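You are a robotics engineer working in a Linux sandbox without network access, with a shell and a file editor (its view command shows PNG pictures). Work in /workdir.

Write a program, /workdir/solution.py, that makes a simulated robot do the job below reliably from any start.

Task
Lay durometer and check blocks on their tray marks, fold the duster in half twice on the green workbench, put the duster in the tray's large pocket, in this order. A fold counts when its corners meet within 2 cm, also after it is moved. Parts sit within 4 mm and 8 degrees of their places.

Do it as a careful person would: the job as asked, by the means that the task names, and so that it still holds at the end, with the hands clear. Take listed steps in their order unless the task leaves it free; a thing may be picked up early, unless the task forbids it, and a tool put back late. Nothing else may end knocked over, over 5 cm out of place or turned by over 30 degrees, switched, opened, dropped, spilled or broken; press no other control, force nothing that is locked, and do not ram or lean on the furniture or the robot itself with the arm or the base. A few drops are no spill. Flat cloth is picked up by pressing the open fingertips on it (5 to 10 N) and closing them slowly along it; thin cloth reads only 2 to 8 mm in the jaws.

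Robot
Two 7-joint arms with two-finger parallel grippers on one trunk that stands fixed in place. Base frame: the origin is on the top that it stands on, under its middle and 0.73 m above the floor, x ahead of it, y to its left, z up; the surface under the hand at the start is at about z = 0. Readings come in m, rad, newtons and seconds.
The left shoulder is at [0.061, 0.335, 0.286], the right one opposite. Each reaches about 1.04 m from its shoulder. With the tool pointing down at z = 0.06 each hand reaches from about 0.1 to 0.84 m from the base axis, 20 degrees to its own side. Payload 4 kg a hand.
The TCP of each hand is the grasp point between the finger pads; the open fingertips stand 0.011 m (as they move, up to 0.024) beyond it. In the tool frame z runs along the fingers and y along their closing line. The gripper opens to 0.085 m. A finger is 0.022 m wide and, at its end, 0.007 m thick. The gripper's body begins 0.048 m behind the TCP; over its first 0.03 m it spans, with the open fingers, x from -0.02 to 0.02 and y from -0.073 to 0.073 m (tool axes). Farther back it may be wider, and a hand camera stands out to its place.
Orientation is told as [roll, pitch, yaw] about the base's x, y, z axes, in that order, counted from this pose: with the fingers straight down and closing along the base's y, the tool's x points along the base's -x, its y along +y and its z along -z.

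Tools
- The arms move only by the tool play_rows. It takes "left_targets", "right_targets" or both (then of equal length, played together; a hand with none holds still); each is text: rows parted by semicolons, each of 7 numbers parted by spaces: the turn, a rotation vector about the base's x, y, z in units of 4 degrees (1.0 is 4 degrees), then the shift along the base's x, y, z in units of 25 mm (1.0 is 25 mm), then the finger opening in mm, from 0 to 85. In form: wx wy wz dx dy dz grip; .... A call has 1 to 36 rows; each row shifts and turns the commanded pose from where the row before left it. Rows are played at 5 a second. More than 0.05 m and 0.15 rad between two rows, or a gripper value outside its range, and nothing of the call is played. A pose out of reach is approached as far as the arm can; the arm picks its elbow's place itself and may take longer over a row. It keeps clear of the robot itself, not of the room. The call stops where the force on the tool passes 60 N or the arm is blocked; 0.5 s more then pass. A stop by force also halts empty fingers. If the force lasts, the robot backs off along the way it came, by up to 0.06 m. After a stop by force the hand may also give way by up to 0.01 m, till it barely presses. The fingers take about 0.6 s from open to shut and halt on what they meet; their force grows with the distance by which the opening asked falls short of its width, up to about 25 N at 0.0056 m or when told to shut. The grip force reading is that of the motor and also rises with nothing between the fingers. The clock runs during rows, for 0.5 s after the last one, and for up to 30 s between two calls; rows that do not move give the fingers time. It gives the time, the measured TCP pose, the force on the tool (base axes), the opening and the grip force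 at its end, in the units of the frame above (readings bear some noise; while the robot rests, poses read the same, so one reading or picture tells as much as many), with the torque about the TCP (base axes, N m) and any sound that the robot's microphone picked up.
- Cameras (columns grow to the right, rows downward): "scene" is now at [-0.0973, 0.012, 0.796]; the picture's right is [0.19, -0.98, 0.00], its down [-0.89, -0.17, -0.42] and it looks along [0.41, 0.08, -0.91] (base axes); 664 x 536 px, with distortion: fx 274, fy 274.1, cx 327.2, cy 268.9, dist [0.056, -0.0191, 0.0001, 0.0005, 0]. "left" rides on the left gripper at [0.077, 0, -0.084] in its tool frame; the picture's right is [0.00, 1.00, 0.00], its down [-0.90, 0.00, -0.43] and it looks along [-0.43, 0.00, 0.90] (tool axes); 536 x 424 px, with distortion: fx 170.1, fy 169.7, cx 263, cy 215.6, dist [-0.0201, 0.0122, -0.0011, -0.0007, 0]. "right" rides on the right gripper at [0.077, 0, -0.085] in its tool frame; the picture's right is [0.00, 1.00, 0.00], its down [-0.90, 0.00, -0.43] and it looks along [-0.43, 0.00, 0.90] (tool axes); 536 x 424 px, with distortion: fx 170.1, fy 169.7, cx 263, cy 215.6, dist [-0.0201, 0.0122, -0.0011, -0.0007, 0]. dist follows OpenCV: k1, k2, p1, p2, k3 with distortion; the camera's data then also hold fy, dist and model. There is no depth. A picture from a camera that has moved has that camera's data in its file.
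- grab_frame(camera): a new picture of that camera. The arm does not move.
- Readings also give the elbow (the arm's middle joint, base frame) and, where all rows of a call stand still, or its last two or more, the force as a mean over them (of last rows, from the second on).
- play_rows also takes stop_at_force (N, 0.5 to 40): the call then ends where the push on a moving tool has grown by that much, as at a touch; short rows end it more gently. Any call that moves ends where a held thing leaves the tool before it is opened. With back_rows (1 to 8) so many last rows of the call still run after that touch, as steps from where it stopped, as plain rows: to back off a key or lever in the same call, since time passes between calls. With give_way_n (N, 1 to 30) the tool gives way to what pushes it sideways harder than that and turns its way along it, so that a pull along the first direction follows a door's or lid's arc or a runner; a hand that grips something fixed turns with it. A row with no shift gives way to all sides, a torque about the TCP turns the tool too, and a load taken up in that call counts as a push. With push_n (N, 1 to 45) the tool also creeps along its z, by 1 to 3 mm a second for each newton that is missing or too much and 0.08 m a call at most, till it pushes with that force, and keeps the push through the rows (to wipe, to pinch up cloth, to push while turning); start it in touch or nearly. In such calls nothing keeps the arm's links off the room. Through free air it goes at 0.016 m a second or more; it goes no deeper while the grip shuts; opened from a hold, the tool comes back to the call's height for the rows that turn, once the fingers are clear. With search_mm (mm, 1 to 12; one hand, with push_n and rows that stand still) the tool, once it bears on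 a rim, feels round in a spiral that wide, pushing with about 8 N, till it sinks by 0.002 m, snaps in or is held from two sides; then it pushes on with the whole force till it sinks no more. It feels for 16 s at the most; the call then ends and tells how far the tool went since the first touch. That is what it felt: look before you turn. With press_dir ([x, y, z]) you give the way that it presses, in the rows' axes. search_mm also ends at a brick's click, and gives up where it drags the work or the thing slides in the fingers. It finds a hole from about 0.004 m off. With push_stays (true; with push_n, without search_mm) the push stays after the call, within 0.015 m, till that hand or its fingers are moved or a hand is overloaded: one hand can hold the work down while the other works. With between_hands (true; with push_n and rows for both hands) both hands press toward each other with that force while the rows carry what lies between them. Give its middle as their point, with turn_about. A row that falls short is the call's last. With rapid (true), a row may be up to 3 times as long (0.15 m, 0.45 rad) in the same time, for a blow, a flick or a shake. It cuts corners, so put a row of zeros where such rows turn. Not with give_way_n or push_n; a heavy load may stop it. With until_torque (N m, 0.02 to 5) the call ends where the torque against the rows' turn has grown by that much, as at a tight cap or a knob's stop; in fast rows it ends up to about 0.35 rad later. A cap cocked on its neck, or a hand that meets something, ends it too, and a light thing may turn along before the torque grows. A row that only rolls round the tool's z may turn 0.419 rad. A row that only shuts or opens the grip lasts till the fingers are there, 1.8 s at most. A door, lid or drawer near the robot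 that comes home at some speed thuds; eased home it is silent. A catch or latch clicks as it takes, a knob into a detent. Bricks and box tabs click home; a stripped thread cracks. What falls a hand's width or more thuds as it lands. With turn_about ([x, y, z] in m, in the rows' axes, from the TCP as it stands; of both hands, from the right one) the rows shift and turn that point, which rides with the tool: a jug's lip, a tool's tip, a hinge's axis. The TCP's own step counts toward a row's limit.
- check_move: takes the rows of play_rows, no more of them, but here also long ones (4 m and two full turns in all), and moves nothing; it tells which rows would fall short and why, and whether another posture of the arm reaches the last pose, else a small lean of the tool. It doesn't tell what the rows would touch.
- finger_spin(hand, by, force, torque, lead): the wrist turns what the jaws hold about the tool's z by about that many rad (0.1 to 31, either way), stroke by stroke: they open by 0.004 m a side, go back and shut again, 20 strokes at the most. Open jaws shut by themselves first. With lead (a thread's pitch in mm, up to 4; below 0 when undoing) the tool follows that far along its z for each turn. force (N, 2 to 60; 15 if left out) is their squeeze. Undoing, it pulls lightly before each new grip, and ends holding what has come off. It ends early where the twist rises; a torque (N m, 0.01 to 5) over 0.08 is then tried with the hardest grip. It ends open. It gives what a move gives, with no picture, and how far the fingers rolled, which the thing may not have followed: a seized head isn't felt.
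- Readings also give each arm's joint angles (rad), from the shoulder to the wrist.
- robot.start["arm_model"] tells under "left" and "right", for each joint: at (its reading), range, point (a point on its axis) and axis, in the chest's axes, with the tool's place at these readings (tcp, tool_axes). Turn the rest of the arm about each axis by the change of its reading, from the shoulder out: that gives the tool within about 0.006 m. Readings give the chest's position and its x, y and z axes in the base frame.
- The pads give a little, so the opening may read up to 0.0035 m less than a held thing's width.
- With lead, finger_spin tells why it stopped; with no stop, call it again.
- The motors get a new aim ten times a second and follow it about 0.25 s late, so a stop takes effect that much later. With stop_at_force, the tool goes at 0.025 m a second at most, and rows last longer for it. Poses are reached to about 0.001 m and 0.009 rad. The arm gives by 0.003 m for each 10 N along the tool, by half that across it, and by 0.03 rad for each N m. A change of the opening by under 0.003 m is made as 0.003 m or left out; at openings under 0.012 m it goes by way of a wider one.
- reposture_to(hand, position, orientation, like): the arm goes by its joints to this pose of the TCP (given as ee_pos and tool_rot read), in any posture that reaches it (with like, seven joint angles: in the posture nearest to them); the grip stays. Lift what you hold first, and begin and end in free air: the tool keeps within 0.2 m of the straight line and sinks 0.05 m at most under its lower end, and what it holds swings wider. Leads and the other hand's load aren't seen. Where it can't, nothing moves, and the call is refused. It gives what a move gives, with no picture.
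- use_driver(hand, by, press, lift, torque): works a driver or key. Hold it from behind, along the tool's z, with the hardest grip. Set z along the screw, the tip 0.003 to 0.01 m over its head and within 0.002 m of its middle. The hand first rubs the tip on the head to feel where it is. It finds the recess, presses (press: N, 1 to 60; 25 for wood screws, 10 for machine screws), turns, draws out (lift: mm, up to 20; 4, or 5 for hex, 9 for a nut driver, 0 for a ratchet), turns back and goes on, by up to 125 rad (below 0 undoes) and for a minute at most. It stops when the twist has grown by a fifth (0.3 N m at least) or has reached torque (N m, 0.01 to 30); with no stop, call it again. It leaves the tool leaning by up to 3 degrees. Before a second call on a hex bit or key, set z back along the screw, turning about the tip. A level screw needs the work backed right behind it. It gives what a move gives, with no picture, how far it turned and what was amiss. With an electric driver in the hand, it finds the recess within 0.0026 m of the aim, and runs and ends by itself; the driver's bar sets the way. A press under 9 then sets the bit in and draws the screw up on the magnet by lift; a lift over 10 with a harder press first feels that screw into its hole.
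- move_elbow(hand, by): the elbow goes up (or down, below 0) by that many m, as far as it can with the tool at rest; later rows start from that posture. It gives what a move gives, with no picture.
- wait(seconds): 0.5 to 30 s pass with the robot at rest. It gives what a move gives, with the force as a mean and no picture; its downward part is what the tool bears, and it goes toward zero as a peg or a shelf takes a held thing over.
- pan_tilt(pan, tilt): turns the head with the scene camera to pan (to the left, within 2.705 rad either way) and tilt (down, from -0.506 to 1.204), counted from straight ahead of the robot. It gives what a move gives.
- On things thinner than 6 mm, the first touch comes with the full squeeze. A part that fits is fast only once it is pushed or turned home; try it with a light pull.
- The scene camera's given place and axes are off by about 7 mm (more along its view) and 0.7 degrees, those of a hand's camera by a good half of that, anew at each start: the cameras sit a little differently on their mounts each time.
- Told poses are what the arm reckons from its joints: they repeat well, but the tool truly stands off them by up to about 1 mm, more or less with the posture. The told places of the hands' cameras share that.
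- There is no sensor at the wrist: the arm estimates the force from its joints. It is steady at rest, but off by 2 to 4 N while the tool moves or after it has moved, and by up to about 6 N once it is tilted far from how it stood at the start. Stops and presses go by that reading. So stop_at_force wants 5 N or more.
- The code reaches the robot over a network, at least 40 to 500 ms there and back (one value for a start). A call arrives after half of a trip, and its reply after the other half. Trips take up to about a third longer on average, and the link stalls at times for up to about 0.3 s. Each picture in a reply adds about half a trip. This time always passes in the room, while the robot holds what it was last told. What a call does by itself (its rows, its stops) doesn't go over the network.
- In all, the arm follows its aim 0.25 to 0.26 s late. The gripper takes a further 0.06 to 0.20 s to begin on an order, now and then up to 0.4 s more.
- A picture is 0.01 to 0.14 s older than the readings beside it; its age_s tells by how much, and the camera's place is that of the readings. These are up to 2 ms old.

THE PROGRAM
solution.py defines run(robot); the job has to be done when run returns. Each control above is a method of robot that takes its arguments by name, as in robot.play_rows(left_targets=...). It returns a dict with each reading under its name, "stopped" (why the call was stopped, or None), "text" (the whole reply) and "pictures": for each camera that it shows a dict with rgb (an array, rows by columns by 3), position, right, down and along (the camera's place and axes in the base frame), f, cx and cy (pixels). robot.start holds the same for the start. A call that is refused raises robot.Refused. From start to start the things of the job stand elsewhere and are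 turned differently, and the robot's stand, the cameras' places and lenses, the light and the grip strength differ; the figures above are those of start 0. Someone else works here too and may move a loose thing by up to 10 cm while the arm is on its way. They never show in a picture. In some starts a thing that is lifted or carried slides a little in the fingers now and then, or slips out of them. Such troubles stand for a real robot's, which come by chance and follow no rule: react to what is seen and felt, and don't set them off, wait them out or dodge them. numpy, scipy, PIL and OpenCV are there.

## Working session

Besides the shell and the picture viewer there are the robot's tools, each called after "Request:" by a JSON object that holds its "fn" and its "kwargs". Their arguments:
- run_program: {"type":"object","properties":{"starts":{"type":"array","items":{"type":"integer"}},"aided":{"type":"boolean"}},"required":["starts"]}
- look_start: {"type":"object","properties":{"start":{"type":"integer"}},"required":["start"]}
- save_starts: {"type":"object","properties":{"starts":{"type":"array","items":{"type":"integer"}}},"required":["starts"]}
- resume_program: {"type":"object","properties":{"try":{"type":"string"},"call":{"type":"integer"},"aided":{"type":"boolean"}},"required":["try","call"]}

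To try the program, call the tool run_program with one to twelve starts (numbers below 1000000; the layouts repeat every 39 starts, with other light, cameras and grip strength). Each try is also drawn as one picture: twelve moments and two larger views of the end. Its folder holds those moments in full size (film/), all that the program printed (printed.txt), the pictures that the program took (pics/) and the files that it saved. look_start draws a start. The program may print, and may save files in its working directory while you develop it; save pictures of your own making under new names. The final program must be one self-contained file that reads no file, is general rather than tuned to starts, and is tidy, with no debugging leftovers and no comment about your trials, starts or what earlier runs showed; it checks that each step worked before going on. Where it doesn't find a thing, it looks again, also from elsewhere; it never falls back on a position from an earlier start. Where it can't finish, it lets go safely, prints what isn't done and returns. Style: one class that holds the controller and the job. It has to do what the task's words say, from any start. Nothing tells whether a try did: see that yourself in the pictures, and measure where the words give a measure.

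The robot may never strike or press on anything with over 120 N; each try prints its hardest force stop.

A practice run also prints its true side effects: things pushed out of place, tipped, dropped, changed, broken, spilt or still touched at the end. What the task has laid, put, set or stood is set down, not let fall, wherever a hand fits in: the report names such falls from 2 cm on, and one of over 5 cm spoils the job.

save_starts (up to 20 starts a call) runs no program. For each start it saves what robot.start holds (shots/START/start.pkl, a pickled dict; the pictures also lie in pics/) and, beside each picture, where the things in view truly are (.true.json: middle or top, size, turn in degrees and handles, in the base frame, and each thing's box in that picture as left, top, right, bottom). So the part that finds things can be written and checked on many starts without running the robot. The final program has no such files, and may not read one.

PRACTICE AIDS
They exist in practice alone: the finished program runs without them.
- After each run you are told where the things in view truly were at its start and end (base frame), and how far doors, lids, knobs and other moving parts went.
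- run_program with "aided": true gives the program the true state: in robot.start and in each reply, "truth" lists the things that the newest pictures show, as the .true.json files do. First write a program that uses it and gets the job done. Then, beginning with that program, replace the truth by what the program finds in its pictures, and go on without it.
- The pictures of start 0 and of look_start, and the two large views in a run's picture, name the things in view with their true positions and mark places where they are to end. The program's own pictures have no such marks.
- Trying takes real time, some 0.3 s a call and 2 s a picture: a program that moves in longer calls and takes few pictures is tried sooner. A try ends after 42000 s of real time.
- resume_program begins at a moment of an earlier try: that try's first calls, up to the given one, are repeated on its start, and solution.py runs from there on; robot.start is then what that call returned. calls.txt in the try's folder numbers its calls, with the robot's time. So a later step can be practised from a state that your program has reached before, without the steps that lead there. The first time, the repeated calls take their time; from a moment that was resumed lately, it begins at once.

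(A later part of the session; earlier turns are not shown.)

```bash
cd /workdir; ls; wc -l src/*.py dev/*.py; cat src/a_head.py
```

```text
dev
pics
runs
shots
solution.py
src
start0
v
   285 src/a_head.py
   159 src/c_motion.py
   264 src/d_vision.py
   294 src/e_parts.py
   163 src/f_cloth.py
   133 src/g_unfold.py
    86 src/h_fold.py
   101 dev/base.py
    61 dev/cl.py
     6 dev/crop.py
     6 dev/ds.py
    29 dev/e1.py
    17 dev/e10.py
    15 dev/e11.py
    40 dev/e12.py
    27 dev/e2.py
    49 dev/e3.py
    15 dev/e4.py
    25 dev/e5.py
    31 dev/e6.py
    33 dev/e7.py
    49 dev/e8.py
    18 dev/e9.py
    15 dev/enh.py
    26 dev/fing.py
    18 dev/geo.py
    24 dev/hooks.py
     5 dev/jaw.py
    18 dev/lib.py
     8 dev/lv.py
    17 dev/lz.py
    52 dev/mock.py
    18 dev/mont.py
    43 dev/p1.py
    20 dev/t.py
     9 dev/t2.py
     9 dev/t_edge.py
    17 dev/t_h2.py
    18 dev/t_heap.py
    26 dev/t_lab.py
    14 dev/t_over.py
     8 dev/t_sheet.py
    74 dev/trace.py
    16 dev/u1.py
    36 dev/u2.py
    13 dev/view.py
    25 dev/x1.py
    21 dev/x2.py
    50 dev/x3.py
   142 dev/x4.py
    81 dev/x5.py
    16 dev/zoom.py
  2745 total
import math
from collections import namedtuple

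import cv2
import numpy as np
from scipy.optimize import least_squares
from scipy.spatial.transform import Rotation

PI = math.pi
HANDS = ("left", "right")
DOWN = np.diag([-1.0, 1.0, -1.0])
UP = np.array([0.0, 0.0, 1.0])
LEVEL = np.zeros(2)

# The robot
SHOULDER = {"left": np.array([0.061, 0.335, 0.286]), "right": np.array([0.061, -0.335, 0.286])}
POSTS = np.array([[0.0, 0.0], [0.061, 0.335], [0.061, -0.335]])
UPPER_ARM, FOREARM, TOOL = 0.421, 0.314, 0.31
FINGERTIP = np.array([0.011, 0.007])
CAMERA_OFFSET = 0.077
CRUISE, CARRY = 0.11, 0.042
PARKING = {"left": np.array([0.42, 0.44, 0.22]), "right": np.array([0.33, -0.60, 0.22])}

# The parts. Their own x runs along the label or from the dial to the foot; the jaws close across it.
Shape = namedtuple("Shape", "height width grip_along grip_height radius")
BLOCK = Shape(0.020, 0.030, 0.0, 0.0095, 0.022)
SHAPES = {"durometer": Shape(0.024, 0.026, 0.011, 0.004, 0.057), "yellow": BLOCK, "red": BLOCK, "blue": BLOCK}
BLOCKS = ("yellow", "red", "blue")
DIAL_RADIUS, DIAL_OFFSET = 0.023, 0.0265

# The tray. Its x runs along the row of marks and its y from the marks to the pocket.
TRAY_HALF = np.array([0.125, 0.155])
POCKET_FLOOR, RECESS_FLOOR, RIM = 0.008, 0.011, 0.03
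MARKS = {"durometer": (-0.055, -0.107), "yellow": (0.020, -0.107), "red": (0.0585, -0.107), "blue": (0.097, -0.107)}
POCKET, POCKET_HALF = np.array([0.0, 0.043]), np.array([0.117, 0.104])

# The duster. It is held by a pleat, which the jaws gather from an opening (mm): NIP at a corner,
# where the outer finger covers FOOT of the tip, and PLEAT along a fold.
SIDE = 0.33
NIP, PLEAT, FOOT = 52.0, 59.0, 0.004
HANG_TURN, WIPE, RELEASE = 0.25, 0.003, 0.025

# Ranges of hue, saturation and value in pictures balanced so that the bench has BENCH_RGB.
BENCH_RGB = np.array([0.53, 0.59, 0.43])
COLOURS = {
    "green": ((62, 115), (0.13, 0.50), (0.20, 2.0)),
    "orange": ((17, 37), (0.62, 1.0), (0.12, 2.0)),
    "yellow": ((40, 60), (0.55, 1.0), (0.22, 2.0)),
    "red": ((-15, 18), (0.50, 1.0), (0.12, 2.0)),
    "blue": ((190, 240), (0.25, 1.0), (0.10, 2.0)),
    "teal": ((124, 190), (0.15, 1.0), (0.10, 0.6)),
    "white": ((-60, 300), (0.0, 0.33), (0.55, 2.0)),
    "dark": ((-60, 300), (0.0, 1.0), (0.0, 0.40)),
}

View = namedtuple("View", "rgb place axes lens")
Plan = namedtuple("Plan", "grid rgb hsv seen step")
Place = namedtuple("Place", "point angle base")
Grasp = namedtuple("Grasp", "hand yaw pitch final")
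Hold = namedtuple("Hold", "hand name pitch offset turn")
Corner = namedtuple("Corner", "tip inward angle blunt")
Pinch = namedtuple("Pinch", "anchor outward yaw opening")
Sheet = namedtuple("Sheet", "edge middle half angle corners")


def wrap(angle, period=2 * PI):
    return (angle + period / 2) % period - period / 2


def unit(vector):
    vector = np.asarray(vector, float)
    return vector / max(np.linalg.norm(vector), 1e-9)


def distance(a, b):
    return np.linalg.norm(np.asarray(a)[..., :2] - np.asarray(b)[..., :2], axis=-1)


def heading(vector):
    return math.atan2(vector[1], vector[0])


def towards(angle):
    return np.array([math.cos(angle), math.sin(angle)])


def normal(vector):
    return np.array([-vector[1], vector[0]])


def frame(angle):
    """Rows: the two level axes of something that is turned by this angle."""
    return np.array([towards(angle), normal(towards(angle))])


def at(point, z):
    return np.array([point[0], point[1], z])


def outside(points, corners):
    """About how far the points lie outside the convex hull of the corners; below 0 inside."""
    corners = np.asarray(corners)
    hull = corners[cv2.convexHull(corners.astype(np.float32), returnPoints=False)[:, 0]]
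    sides = np.roll(hull, -1, axis=0) - hull
    normals = np.stack([sides[:, 1], -sides[:, 0]], 1) / np.maximum(np.linalg.norm(sides, axis=1), 1e-9)[:, None]
    return (np.asarray(points)[..., :2] @ normals.T - (hull * normals).sum(1)).max(-1)


def rectangle(centre, half, angle):
    return centre + (np.array([[1, 1], [-1, 1], [-1, -1], [1, -1]]) * half) @ frame(angle)


def tip_depth(opening):
    """How far the fingertips stand beyond the TCP at this opening (mm)."""
    return 0.024 - 0.013 * (opening / 85.0) ** 2.3


def attitude(yaw, tilt):
    """Tool axes for a turn about the vertical followed by a lean (a level rotation vector)."""
    return (Rotation.from_rotvec([tilt[0], tilt[1], 0]) * Rotation.from_rotvec([0, 0, yaw])).as_matrix() @ DOWN


def way(position=None, yaw=None, grip=None, tilt=None):
    """A waypoint. What is left out stays as it is; the lean is then the least that reaches."""
    return position, yaw, grip, tilt


def project(view, points):
    """The pixels at which points of the base frame appear."""
    local = (points - view.place) @ view.axes.T
    depth = np.maximum(local[..., 2], 1e-3)
    x, y = np.clip(local[..., 0] / depth, -2.5, 2.5), np.clip(local[..., 1] / depth, -2.5, 2.5)
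    fx, fy, cx, cy, k1, k2, p1, p2, k3 = view.lens
    r2 = x * x + y * y
    radial = 1 + r2 * (k1 + r2 * (k2 + r2 * k3))
    pixels = np.stack([fx * (x * radial + 2 * p1 * x * y + p2 * (r2 + 2 * x * x)) + cx,
                       fy * (y * radial + 2 * p2 * x * y + p1 * (r2 + 2 * y * y)) + cy], -1)
    return np.where((r2 < 3.6)[..., None], pixels, -1.0)


def along_ray(view, points, z_from, z_to):
    """Where the lines of sight through points at one height pass another height."""
    return view.place[:2] + (points - view.place[:2]) * (view.place[2] - z_to) / (view.place[2] - z_from)


def plan_view(view, centre, half, z, step):
    """The picture redrawn as a map of the level plane at height z."""
    half = np.broadcast_to(half, 2)
    xs, ys = (centre[k] + np.arange(-half[k], half[k], step) for k in (0, 1))
    grid = np.stack(np.meshgrid(xs, ys, indexing="ij"), -1)
    pixels = project(view, np.dstack([grid, np.full(grid.shape[:2], z)])).astype(np.float32)
    rgb = cv2.remap(view.rgb, pixels, None, cv2.INTER_LINEAR)
    hsv = cv2.cvtColor(rgb, cv2.COLOR_RGB2HSV)
    hsv[..., 0] = (hsv[..., 0] + 60) % 360 - 60
    seen = ((pixels > 1) & (pixels < np.array(view.rgb.shape[1::-1]) - 2)).all(-1)
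    return Plan(grid, rgb, hsv, seen, step)


def coloured(plan, *colours):
    mask = np.zeros_like(plan.seen)
    for colour in colours:
        low, high = np.array(COLOURS[colour]).T
        mask |= ((plan.hsv >= low) & (plan.hsv <= high)).all(-1)
    return mask & plan.seen


def grown(plan, mask, by):
    """The mask widened by a length, or narrowed if that is below 0."""
    size = 2 * max(1, round(abs(by) / plan.step)) + 1
    kernel = cv2.getStructuringElement(cv2.MORPH_ELLIPSE, (size, size))
    return (cv2.dilate if by > 0 else cv2.erode)(mask.astype(np.uint8), kernel) > 0


def opened(plan, mask, by):
    return grown(plan, grown(plan, mask, -by), by)


def closed(plan, mask, by):
    return grown(plan, grown(plan, mask, by), -by)


def patches(plan, mask, least, most=np.inf):
    """The connected patches of a mask whose area lies between the limits, holes filled, largest first."""
    contours = cv2.findContours(mask.astype(np.uint8), cv2.RETR_EXTERNAL, cv2.CHAIN_APPROX_NONE)[0]
    areas = [(cv2.contourArea(contour) + len(contour) / 2) * plan.step ** 2 for contour in contours]
    return [cv2.drawContours(np.zeros(mask.shape, np.uint8), contours, int(k), 1, -1) > 0
            for k in np.argsort(areas)[::-1] if least <= areas[k] <= most]


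def contour(plan, patch):
    """The points along the patch's edge, in order."""
    longest = max(cv2.findContours(patch.astype(np.uint8), cv2.RETR_EXTERNAL, cv2.CHAIN_APPROX_NONE)[0], key=len)
    return plan.grid[longest[:, 0, 1], longest[:, 0, 0]]


def rim(plan, patch):
    return patch & ~grown(plan, patch, -plan.step)


def share_around(plan, patch, mask, near=0.003, far=0.010):
    """Which share of the patch's surroundings the mask covers."""
    return mask[grown(plan, patch, far) & ~grown(plan, patch, near)].mean()


def main_axis(points, weights=None):
    return np.linalg.eigh(np.cov(points.T, aweights=weights))[1][:, 1]


def share(edge):
    """Which share of the spread duster's area an outline encloses."""
    return cv2.contourArea(edge.astype(np.float32)) / SIDE ** 2


def sheet_of(edge):
    """The rectangle that fits an outline best. Its corners run from far left by near left to far right."""
    middle, sides, degrees = cv2.minAreaRect(edge.astype(np.float32))
    quarters = round(degrees / 90)
    fit = least_squares(lambda x: outside(edge, rectangle(x[:2], x[2:4], x[4])),
                        [*middle, *np.roll(sides, quarters) / 2, math.radians(degrees - 90 * quarters)],
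                        x_scale=[1, 1, 1, 1, 6], loss="cauchy", f_scale=0.002).x
    middle, half, angle = fit[:2], fit[2:4], fit[4]
    return Sheet(edge, middle, half, angle, [Corner(tip, towards(angle + (2 * k - 3) * PI / 4), PI / 2, distance(edge, tip).min())
                                             for k, tip in enumerate(rectangle(middle, half, angle))])


def corner_of(edge, guess, inward, reach=0.06):
    """The corner of an outline near the guess, with the angle of its flanks and how far the tip falls short of their crossing."""
    near = np.flatnonzero(distance(edge, guess) < reach)
    if len(near) == 0:
        return None
    for _ in range(3):
        index = near[(edge[near] @ inward).argmin()]
        flanks = []
        for sense in (1, -1):
            run = np.roll(edge, -index, axis=0)[::sense]
            lengths = np.maximum.accumulate(distance(run, edge[index]))
            flank = run[(lengths > 0.022) & (lengths < 0.075)]
            if len(flank) < 5:
                return None
            axis = main_axis(flank)
            flanks.append((flank.mean(0), axis * np.sign(axis @ (flank.mean(0) - edge[index]))))
        (first, along_first), (second, along_second) = flanks
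        inward = unit(along_first + along_second)
    tip = edge[near[edge[near] @ inward < edge[index] @ inward + 0.002]].mean(0)
    tip += inward * ((edge[index] - tip) @ inward)
    crossing = first + along_first * np.linalg.lstsq(np.array([along_first, -along_second]).T, second - first, rcond=None)[0][0]
    return Corner(tip, inward, math.acos(np.clip(along_first @ along_second, -1, 1)), distance(tip, crossing))


def sharp_corners(edge):
    """The square and pointed corners of an outline."""
    polygon = cv2.approxPolyDP(edge.astype(np.float32), 0.006, True)[:, 0]
    corners = []
    for before, point, after in zip(np.roll(polygon, 1, axis=0), polygon, np.roll(polygon, -1, axis=0)):
        inward = unit(unit(before - point) + unit(after - point))
        corner = corner_of(edge, point, inward, 0.02) if inward @ (edge.mean(0) - point) > 0 else None
        if corner and is_sharp(corner, 2.0) and all(distance(corner.tip, other.tip) > 0.03 for other in corners):
            corners.append(corner)
    return corners


def is_sharp(corner, slack=1.0):
    return abs(corner.angle - PI / 2) < 0.2 * slack and corner.blunt < 0.007 * slack


def straight_sides(edge):
    """Pairs of corners with a straight edge between them, of which one is pointed, and that edge's length."""
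    steps, sides = np.arange(0.01, SIDE, 0.01), []
    for corner in sharp_corners(edge):
        for sense in (1, -1):
            flank = towards(heading(corner.inward) + sense * corner.angle / 2)
            for reach in (0.14, 0.22):
                flank = unit(edge[distance(edge, corner.tip + reach * flank).argmin()] - corner.tip)
            gaps = distance((corner.tip + steps[:, None] * flank)[:, None], edge).min(1)
            length = steps[np.argmax(np.append(gaps[:-1] > 0.012, True))]
            inward, end = towards(heading(flank) - sense * 3 * PI / 4), corner.tip + SIDE * flank
            tip = edge[distance(edge, end).argmin()]
            sides.append((corner, Corner(tip, inward, PI / 2, distance(tip, end)), length))
    return sides


class Setback(Exception):
    """A step did not work out as it should."""
```

```bash
cd /workdir; cat src/c_motion.py
```

```text
class Job:
    def __init__(self, robot):
        self.robot = robot
        self.state = dict(robot.start)
        self.grip = {hand: min(85.0, 1000 * robot.start[hand + "_width"]) for hand in HANDS}
        self.aim = {}
        self.mounts = {camera: np.zeros(6) for camera in robot.start["pictures"]}
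        self.gains = {camera: self.balance(camera, picture) for camera, picture in robot.start["pictures"].items()}
        self.calibrated = set()
        self.bench = self.far_edge = self.tray = self.heap = self.sight = self.hold = None
        self.places, self.finger_side = {}, {}

    # ------------------------------------------------------------------ arms

    def position(self, hand):
        return np.array(self.state[hand + "_ee_pos"])

    def width(self, hand):
        return self.state[hand + "_width"]

    def azimuth(self, hand, point):
        return heading(np.asarray(point)[:2] - SHOULDER[hand][:2])

    def radius(self, hand, point):
        return distance(point, SHOULDER[hand])

    def pose(self, hand):
        """Position, yaw and lean. The yaw is unwrapped so that it follows the last joint."""
        turn = Rotation.from_euler("xyz", self.state[hand + "_tool_rot"]).as_matrix()
        tilt = unit(np.cross(UP, turn[:, 2])) * math.acos(min(1.0, turn[2, 2]))
        yaw = heading((Rotation.from_rotvec(-tilt).as_matrix() @ turn)[:, 0])
        position = self.position(hand)
        azimuth = self.azimuth(hand, position)
        forearm = heading(position + TOOL * turn[:, 2] - self.state[hand + "_elbow"])
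        roll = self.state[hand + "_joint angles"][6]
        guess = PI + azimuth + wrap(forearm - azimuth) + (-roll if hand == "left" else roll)
        return np.array([*position, guess + wrap(yaw - guess), tilt[0], tilt[1]])

    def easy_yaw(self, hand, point):
        """The yaw at which the last joint is in the middle of its range."""
        return self.azimuth(hand, point) + PI + (-0.35 if hand == "left" else 0.35)

    def yaw_for(self, hand, point, yaw, period=PI):
        """Of the equivalent yaws, one well within the wrist's range and near the present one."""
        easy, now = self.easy_yaw(hand, point), self.pose(hand)[3]
        choices = [yaw + k * period for k in range(-8, 9)]
        return min(choices, key=lambda y: abs(y - now) + 20 * max(0.0, abs(y - easy) - 2.15))

    def strain(self, hand, position, tilt):
        """How far the wrist is outside the range that the arm reaches with ease, 0 inside."""
        along = attitude(0.0, tilt)[:, 2]
        wrist = np.asarray(position) - TOOL * along - SHOULDER[hand]
        level, span = math.hypot(wrist[0], wrist[1]), np.linalg.norm(wrist)
        bend = (span ** 2 + FOREARM ** 2 - UPPER_ARM ** 2) / (2 * span * FOREARM)
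        slope = math.atan2(wrist[2], level) - math.acos(np.clip(bend, -1, 1))
        forearm = at(unit(wrist[:2]) * math.cos(slope), math.sin(slope))
        kink = math.acos(np.clip(forearm @ along, -1, 1))
        return max(0.0, 0.262 - span, span - 0.70, 0.2 * (kink - 1.85))

    def lean(self, hand, position, axis=None):
        """The least lean about the given level axis (else away from the shoulder) that reaches."""
        if axis is None:
            axis = -normal(towards(self.azimuth(hand, position)))
        tilts = [sign * angle * axis for angle in np.arange(0, 1.0, 0.02) for sign in (1, -1)]
        strains = []
        for tilt in tilts:
            strains.append(self.strain(hand, position[:3], tilt))
            if strains[-1] == 0:
                break
        return tilts[int(np.argmin(strains))]

    def move(self, paths, step=0.045, turn=0.135, hold=0, pressing=False, **options):
        """Takes the hands through their waypoints together. True if they came to the last ones.

        A hand that presses on something lags its aim, so its rows count from that aim.
        """
        paths = {hand: path if isinstance(path, list) else [path] for hand, path in paths.items()}
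        aim = {hand: self.aim[hand] if pressing else self.pose(hand) for hand in paths}
        rows = {hand: [] for hand in paths}
        for k in range(max(len(path) for path in paths.values())):
            goals, count = {}, 1
            for hand, path in paths.items():
                goal = aim[hand].copy()
                if k < len(path):
                    position, yaw, grip, tilt = path[k]
                    goal[:3] = goal[:3] if position is None else position
                    goal[3] = goal[3] if yaw is None else yaw
                    if tilt is not None or position is not None:
                        goal[4:] = self.lean(hand, goal) if tilt is None else tilt
                    self.grip[hand] = self.grip[hand] if grip is None else grip
                goals[hand], change = goal, goal - aim[hand]
                length = step[k] if isinstance(step, list) else step
                count = max(count, math.ceil(np.linalg.norm(change[:3]) / length),
                            math.ceil(np.linalg.norm(change[3:]) / turn))
            for hand, goal in goals.items():
                poses = np.linspace(aim[hand], goal, count + 1)
                for a, b in zip(poses, poses[1:]):
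                    spin = Rotation.from_matrix(attitude(b[3], b[4:]) @ attitude(a[3], a[4:]).T).as_rotvec()
                    rows[hand].append([*np.degrees(spin) / 4, *(b[:3] - a[:3]) / 0.025, self.grip[hand]])
                aim[hand] = goal
        for hand in rows:
            rows[hand] += [[0] * 6 + [self.grip[hand]]] * hold
        self.aim.update(aim)
        return self.play(rows, **options) and all(self.arrived(hand) for hand in paths)

    def play(self, rows, **options):
        for first in range(0, len(next(iter(rows.values()))), 36):
            targets = {hand + "_targets": ";".join(" ".join("%.4f" % v for v in row) for row in part[first:first + 36])
                       for hand, part in rows.items()}
            self.state.update(self.robot.play_rows(**targets, **options))
            if self.state["stopped"]:
                return False
        return True

    def arrived(self, hand):
        miss = self.pose(hand) - self.aim[hand]
        return np.linalg.norm(miss[:3]) < 0.008 and np.abs(miss[3:]).max() < 0.06

    def line(self, hand, start, goal, yaw_from, yaw_to):
        """Positions and yaws along a straight line, on which the last joint turns evenly."""
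        points = np.linspace(start, goal, math.ceil(distance(start, goal) / 0.09) + 2)[:, :3]
        twists = np.linspace(yaw_from - self.easy_yaw(hand, start), yaw_to - self.easy_yaw(hand, goal), len(points))
        return [(point, self.easy_yaw(hand, point) + twist) for point, twist in zip(points, twists)][1:]

    def travel(self, goals):
        """Takes empty hands to their waypoints, above everything that lies on the bench."""
        paths = {}
        for hand, (position, yaw, grip, tilt) in goals.items():
            now = self.pose(hand)
            floor = CRUISE if distance(now, position) > 0.12 else min(CRUISE, position[2])
            start, end = at(now, max(now[2], floor)), at(position, max(position[2], floor))
            stations = self.line(hand, start, end, now[3], now[3] if yaw is None else yaw)[:-1]
            paths[hand] = [way(start, tilt=now[4:])] * int(start[2] > now[2] + 0.035)
            paths[hand] += [way(point, turn, grip) for point, turn in stations] + [way(position, yaw, grip, tilt)]
        arrived = not paths or self.move(paths, step=0.049, turn=0.145, hold=1)
        for hand in paths:
            if self.position(hand)[2] > 0.2:
                self.raise_elbow(hand)
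        return arrived

    def raise_elbow(self, hand):
        """Restores the usual posture, elbow above the line to the hand, if the arm has drifted from it."""
        joints, position = self.state[hand + "_joint angles"], self.position(hand)
        if joints[1] < 0.05 or abs(joints[2]) > 1.1:
            azimuth = self.azimuth(hand, position)
            roll = (self.pose(hand)[3] - PI - azimuth) * (-1 if hand == "left" else 1)
            try:
                self.state.update(self.robot.reposture_to(hand=hand, position=position.tolist(), orientation=self.state[hand + "_tool_rot"],
                                                          like=[-azimuth, 0.4, 0.0, joints[3], 0.0, 1.0, roll]))
            except self.robot.Refused as refusal:
                print("the %s arm keeps its posture: %s" % (hand, refusal))

    def twist(self, hand):
        return self.pose(hand)[3] - self.easy_yaw(hand, self.position(hand))

    def parking(self, *hands):
        """Waypoints out of the way, for those of the hands that are not there yet."""
        return {hand: way(PARKING[hand], self.easy_yaw(hand, PARKING[hand]) + np.clip(self.twist(hand), -1.5, 1.5))
                for hand in hands if np.linalg.norm(self.position(hand) - PARKING[hand]) > 0.02}
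```

```bash
cd /workdir; cat src/f_cloth.py src/g_unfold.py
```

```text
    # ----------------------------------------------------- seeing the duster

    def outline(self, view, near, reach, step):
        """The points along the duster's edge on the bench, in order."""
        plan = plan_view(view, near, reach, 0.001, step)
        tray = np.vstack([self.tray_outline(), along_ray(view, self.tray_outline(), RIM, 0.0)])
        cloth = (plan.rgb[..., 1] < 0.78 * plan.rgb[..., 0]) & (plan.rgb[..., 0] > 0.12) & plan.seen
        cloth &= (outside(plan.grid, tray) > 4 * step) & (outside(plan.grid, self.bench) < 0.1)
        for patch in patches(plan, opened(plan, cloth, step), 0.001):
            if coloured(plan, "orange")[patch].mean() > 0.5:
                return contour(plan, patch)
        raise Setback("it is not in sight")

    def whole_outline(self):
        return self.outline(self.look("scene"), (0.35, self.bench[:, 1].mean()), (0.36, 0.62), 0.003)

    def sheet(self, near, height=0.29):
        """The duster as the right hand sees it from above."""
        for _ in range(3):
            edge = self.outline(self.look_at("right", near, height, PI, 0.057), near, 0.32, 0.0015)
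            middle = (edge.min(0) + edge.max(0)) / 2
            if distance(middle, near) < 0.04:
                break
            near = middle
        return sheet_of(edge)

    def locate(self):
        self.travel(self.parking(*HANDS))
        return self.sheet(self.whole_outline().mean(0))

    def corner_yaw(self, hand, corner):
        return self.yaw_for(hand, corner.tip, heading(corner.inward) + (PI if hand == "right" else -PI) / 2, 2 * PI)

    def examine(self, guesses):
        """Looks at a corner from right above it with each of the hands."""
        corners = {}
        for _ in range(3):
            self.travel({hand: self.viewpoint(hand, guess.tip, 0.1, self.corner_yaw(hand, guess)) for hand, guess in guesses.items()})
            for hand, guess in guesses.items():
                corner = corner_of(self.outline(self.look(hand), guess.tip, 0.15, 0.001), guess.tip, guess.inward)
                if corner is None:
                    raise Setback("its corner is not where it was expected")
                corners[hand] = corner if corner.inward @ guess.inward > 0.85 else corner._replace(inward=guess.inward)
            guesses = {hand: corners[hand] for hand, guess in guesses.items() if distance(corners[hand].tip, guess.tip) > 0.035}
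            if not guesses:
                return corners
        raise Setback("it does not lie still")

    # --------------------------------------------------- fingers on the cloth

    def jaws(self, hand, pinch, opening, height):
        """The waypoint with the fingertips at this height and the inner finger on its anchor. Open jaws stay level."""
        tilt = self.lean(hand, at(pinch.anchor + pinch.outward * pinch.opening / 4000, 0.02), normal(towards(pinch.yaw)) if pinch.opening else None)
        axes = attitude(pinch.yaw, tilt)
        tips = at(pinch.anchor + pinch.outward * opening / 2000, height + np.abs(axes[2, :2]) @ FINGERTIP)
        return way(tips - axes[:, 2] * tip_depth(opening), pinch.yaw, opening, tilt)

    def press(self, pinches, above, start=None):
        """Sets the fingertips on the cloth, and tells the heights to aim at for a steady pressure."""
        self.move({hand: [self.jaws(hand, pinch, pinch.opening if start is None else start, height) for height in (above, min(above, 0.01), -0.001)]
                   for hand, pinch in pinches.items()}, step=[0.045, 0.03, 0.006], hold=1)
        if self.state["stopped"] or any(distance(self.position(hand), self.aim[hand]) > 0.008 for hand in pinches):
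            raise Setback("the fingers did not get onto it")
        return {hand: self.position(hand)[2] - self.aim[hand][2] - 0.004 for hand in pinches}

    def gather(self, pinches, heights):
        """Closes the pressing fingers, so that a pleat rises between them."""
        self.move({hand: [self.jaws(hand, pinch, opening, heights[hand]) for opening in np.linspace(pinch.opening, 14, 8)]
                   + [self.jaws(hand, pinch, 0, heights[hand] + 0.001)] for hand, pinch in pinches.items()}, pressing=True, hold=2)

    def has_cloth(self, hand):
        return self.grip[hand] == 0 and self.width(hand) > 0.0007

    def check_cloth(self, *hands):
        if not all(self.has_cloth(hand) for hand in hands):
            raise Setback("it is not in the fingers")

    def take_corners(self, guesses):
        """Pinches a corner with each of the hands, and does it again farther in where the hold is thin."""
        for more in (0.0, 0.008):
            pinches = {hand: Pinch(corner.tip + (FOOT + more + NIP / 1000) * corner.inward, -corner.inward, self.corner_yaw(hand, corner), NIP)
                       for hand, corner in self.examine(guesses).items()}
            self.gather(pinches, self.press(pinches, 0.04))
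            thin = {hand: pinch for hand, pinch in pinches.items() if self.width(hand) < 0.0013}
            if more or not thin:
                break
            self.spread(thin)
            guesses = {hand: guesses[hand] for hand in thin}
        self.check_cloth(*pinches)

    def spread(self, pinches):
        """Opens the fingers while they press on the cloth, which smooths the pleat between them, and lifts them."""
        heights = self.press(pinches, 0.002, 0.0)
        count = round(max(pinch.opening for pinch in pinches.values()) / 6)
        self.move({hand: [self.jaws(hand, pinch, opening, heights[hand]) for opening in np.linspace(14, pinch.opening, count)]
                   for hand, pinch in pinches.items()}, pressing=True, hold=2)
        for _ in range(2):
            if self.move({hand: [self.jaws(hand, pinch, pinch.opening, height) for height in (0.012, 0.06)] for hand, pinch in pinches.items()}):
                break

    def unhand(self, *hands, opening=22.0):
        """Opens the fingers where they are and lifts them off."""
        poses = {hand: self.pose(hand) for hand in hands}
        self.move({hand: [way(grip=opening)] + [way(pose[:3] + rise * UP, tilt=pose[4:]) for rise in (0.003, 0.015, 0.07)]
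                   for hand, pose in poses.items()}, step=0.03)

    def fingertips(self, hand):
        pose = self.pose(hand)
        return pose[:3] + attitude(pose[3], pose[4:])[:, 2] * tip_depth(1000 * self.width(hand))

    def held(self, points, height, yaws=None):
        """Waypoints for hands that hold the cloth, with the fingertips over these points."""
        goals = {}
        for hand, point in points.items():
            tilt = self.lean(hand, at(point, height + tip_depth(0)))
            goals[hand] = way(at(point, height) - attitude(0.0, tilt)[:, 2] * tip_depth(0), yaws and yaws[hand], None, tilt)
        return goals

    def convey(self, *stations, step=0.035, hold=0):
        """Takes the cloth through the stations, and checks that it is still held."""
        self.move({hand: [station[hand] for station in stations] for hand in stations[0]}, step=step, hold=hold)
        if self.state["stopped"]:
            raise Setback("the hands were stopped")
        self.check_cloth(*stations[0])

    def abreast(self, x, y, span):
        return {"left": np.array([x, y + span / 2]), "right": np.array([x, y - span / 2])}

    def span(self):
        return distance(self.fingertips("left"), self.fingertips("right"))

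    def tauten(self, most):
        """Draws the hands apart until the cloth between them is taut, and tells at what distance it just hangs slack."""
        apart = at(unit((self.position("left") - self.position("right"))[:2]), 0.0) * (most - self.span()) / 2
        self.move({hand: way(self.position(hand) + sense * apart, tilt=self.pose(hand)[4:]) for hand, sense in zip(HANDS, (1, -1))},
                  step=0.0025, stop_at_force=6)
        self.check_cloth(*HANDS)
        return self.span() - 0.006

    def hang(self, y, span, height, yaws=None):
        """Lifts the duster clear of the bench, with the hands side by side."""
        self.convey(self.held({hand: self.fingertips(hand)[:2] for hand in HANDS}, 0.06), self.held(self.abreast(0.42, y, span), height, yaws))

    def over_edge(self, y, span, length):
        """Stations that draw the hanging duster in over the bench's far edge, so that no corner tucks itself under."""
        return [self.held(self.abreast(self.far_edge + ahead, y, span), height)
                for ahead, height in ((0.05, length + 0.05), (0.05, 0.8 * length - 0.01), (-0.07, 0.55 * length))]

    def put_down(self):
        """Lays whatever the hands still hold of the duster on the bench, and frees them."""
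        holders = [hand for hand in HANDS if self.has_cloth(hand)]
        idle = [hand for hand in HANDS if hand not in holders]
        if idle:
            self.unhand(*idle, opening=50.0)
            self.travel(self.parking(*idle))
        if holders:
            points = self.abreast(0.32, self.workplace(), min(self.span() - 0.02, 0.24) if len(holders) == 2 else 0.0)
            points = {hand: points[hand] for hand in holders}
            height = max(self.fingertips(hand)[2] for hand in holders)
            stations = [self.held({hand: point + (ahead, 0.0) for hand, point in points.items()}, z) for ahead, z in ((0.08, max(height, 0.1)), (0.0, 0.02))]
            self.move({hand: [station[hand] for station in stations] for hand in holders}, step=0.035)
            self.unhand(*holders, opening=50.0)

    # ------------------------------------------------------------- unfolding

    def tray_side(self):
        return self.tray_outline()[:, 1].min()

    def workplace(self):
        """The line beside the tray along which the duster is spread and folded."""
        return min(self.tray_side() - 0.205, -0.03)

    def bother(self, hand, spot):
        """How hard it is for the hand to pinch here; from 1 on it can't."""
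        return (30 * self.strain(hand, at(spot, 0.02), LEVEL) + (distance(spot, POSTS[0]) < 0.16) + (spot[0] > self.far_edge - 0.035)
                + (outside(spot, self.tray_outline()) < 0.045))

    def trail(self, edge, liking):
        """The right hand lifts the heap by the point of its edge that is liked best and drags it out. Gives the corner that trails."""
        inwards = np.array([unit(edge.mean(0) - point) for point in edge])
        spots = edge + 0.025 * inwards
        best = np.argmax([like - self.bother("right", spot) for like, spot in zip(liking, spots)])
        pinches = {"right": Pinch(spots[best], LEVEL, self.yaw_for("right", spots[best], heading(inwards[best]) + PI / 2), NIP)}
        self.travel({"right": self.jaws("right", pinches["right"], NIP, 0.1), **self.parking("left")})
        self.gather(pinches, self.press(pinches, 0.07))
        start = np.array([0.36, min(self.tray_side() + 0.02, 0.12)])
        end = np.array([0.36, max(start[1] - 0.5, -0.42)])
        yaw = {"right": self.yaw_for("right", start, PI, 2 * PI)}
        self.convey(self.held({"right": spots[best]}, 0.12), self.held({"right": start}, 0.46, yaw), hold=3)
        self.convey(self.held({"right": (start + end) / 2}, 0.25), self.held({"right": end}, 0.02))
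        edge = self.whole_outline()
        tip = edge[distance(edge, end).argmax()]
        return Corner(tip, unit(end - tip), 0.0, 0.0)

    def draw_out(self, edge):
        """Drags the heap out, if need be again by a point near its end, until it is long enough for two hands."""
        liking = distance(edge, edge.mean(0))
        for _ in range(3):
            end = self.trail(edge, liking)
            if distance(end.tip, self.fingertips("right")) > 0.255:
                return end
            self.unhand("right", opening=50.0)
            edge = self.sheet(end.tip + 0.1 * end.inward, 0.22).edge
            liking = -np.abs(distance(edge, end.tip) - 0.075)
        raise Setback("it does not draw out")

    def drape(self, end):
        """The left hand takes the trailing corner too, and both lay the duster out. Gives the corner that trails then."""
        self.take_corners({"left": end})
        left = np.array([min(self.far_edge - 0.3, 0.25), min(self.tray_side() - 0.07, 0.06)])
        self.hang(left[1] - 0.15, self.span() - 0.01, 0.34)
        span = self.tauten(0.43) - 0.004
        lag = min(0.31 - left[0], span / 2)
        line = unit((lag, -math.sqrt(span ** 2 - lag ** 2)))
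        self.convey(*self.over_edge(left[1] - span / 2, span, 0.26), self.held({"left": left, "right": left + span * line}, 0.02))
        self.unhand("right", opening=40.0)
        near = left + 0.18 * (line + normal(line))
        self.travel({"right": self.viewpoint("right", near, 0.22, PI, 0.057)})
        edge = self.outline(self.look("right"), near, 0.3, 0.0015)
        return Corner(edge[(edge @ normal(line) - (distance(edge, left) > SIDE - 0.01)).argmax()], -normal(line), 0.0, 0.0)

    def lay_flat(self, span=None):
        """The hands hold two corners of a side. They hang the duster up and lay it down towards the robot."""
        y, near = self.workplace(), min(self.far_edge - 0.32, 0.25)

        def yaws(turn):
            return {hand: self.yaw_for(hand, (0.35, y), sense * turn * PI, 2 * PI) for hand, sense in zip(HANDS, (1, -1))}

        self.hang(y, span or 0.2, 0.35, yaws(HANG_TURN))
        span = span or self.tauten(0.256)
        self.convey(*self.over_edge(y, span, SIDE - 0.035), self.held(self.abreast(near + 0.06, y, span), 0.04, yaws(0.25)),
                    self.held(self.abreast(near, y, span), 0.015))
        self.unhand(*HANDS, opening=30.0)
        return self.sheet(np.array([near + SIDE / 2 - 0.035, y]))

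    def best_side(self, edge):
        """The two corners by which the duster is best taken next, if any show."""
        options = []
        for first, second, length in straight_sides(edge):
            corners = dict(zip(HANDS, (first, second) if normal(second.tip - first.tip) @ first.inward < 0 else (second, first)))
            cost = 10 * second.blunt + 3 * (SIDE - length)
            for hand, corner in corners.items():
                twist = abs(self.corner_yaw(hand, corner) - self.easy_yaw(hand, corner.tip))
                cost += self.bother(hand, corner.tip + 0.04 * corner.inward) + 0.1 * twist + (twist > 2.2)
            options.append((cost + 2 * (corners["left"].tip[1] < corners["right"].tip[1]), corners))
        cost, corners = min(options, key=lambda option: option[0], default=(np.inf, None))
        return corners if cost < 1.4 else None

    def wipe(self, corner, middle):
        """Unrolls a turned-up corner: one hand strokes it outwards while the other holds the duster down."""
        hand, other = HANDS if corner.tip[1] > middle[1] else HANDS[::-1]
        spot = middle + 0.05 * corner.inward + (0.0, 0.05 if other == "left" else -0.05)
        pin = Pinch(spot, LEVEL, self.yaw_for(other, spot, PI, 2 * PI), 40.0)
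        stroke = Pinch(corner.tip + 0.115 * corner.inward, LEVEL, self.yaw_for(hand, corner.tip, heading(corner.inward) + PI / 2), 0.0)
        self.travel({hand: self.jaws(hand, stroke, 0.0, 0.07), other: self.jaws(other, pin, pin.opening, 0.07)})
        heights = self.press({hand: stroke, other: pin}, 0.04)
        path = [self.jaws(hand, stroke._replace(anchor=corner.tip + inside * corner.inward), 0.0, heights[hand] + lift)
                for inside, lift in ((0.115, WIPE), (0.075, WIPE), (0.035, WIPE), (-0.005, WIPE), (-0.025, 0.06))]
        self.move({hand: path, other: [self.jaws(other, pin, pin.opening, heights[other] - 0.002)]}, step=0.015, pressing=True)
        self.move({other: self.jaws(other, pin, pin.opening, 0.06)}, step=0.03)

    def smooth(self, sheet):
        """Wipes the blunt corners of a duster that is nearly spread."""
        wiped = []
        for _ in range(2):
            short = 2 * sheet.half[0] < SIDE - 0.015
            blunt = [k for k, corner in enumerate(sheet.corners) if k not in wiped and (corner.blunt > 0.011 or short and k in (1, 2))]
            if not blunt or share(sheet.edge) < 0.75:
                break
            for k in blunt:
                self.wipe(sheet.corners[k], sheet.middle)
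            sheet, wiped = self.sheet(sheet.middle), wiped + blunt
        return sheet

    def spread_out(self):
        """Gets the duster to lie flat and square, with four pointed corners."""
        sheet, turns = None, 0
        for attempt in range(12):
            try:
                sheet = self.smooth(sheet or self.locate())
                if (np.abs(2 * sheet.half - SIDE).max() < 0.015 and abs(sheet.angle) < 0.3
                        and max(corner.blunt for corner in sheet.corners) < 0.013 + 0.001 * attempt):
                    return sheet
                corners = self.best_side(sheet.edge) if share(sheet.edge) > 0.42 + 0.15 * min(turns, 3) else None
                if corners:
                    self.take_corners(corners)
                    sheet, turns = self.lay_flat(min(self.span() - 0.003, 0.25) if self.span() > 0.24 else None), turns + 1
                else:
                    self.take_corners({"right": self.drape(self.draw_out(sheet.edge))})
                    sheet, turns = self.lay_flat(), 0
            except Setback as setback:
                print("duster: %s" % setback)
                self.put_down()
                sheet = None
        raise Setback("the duster is not spread out")
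```

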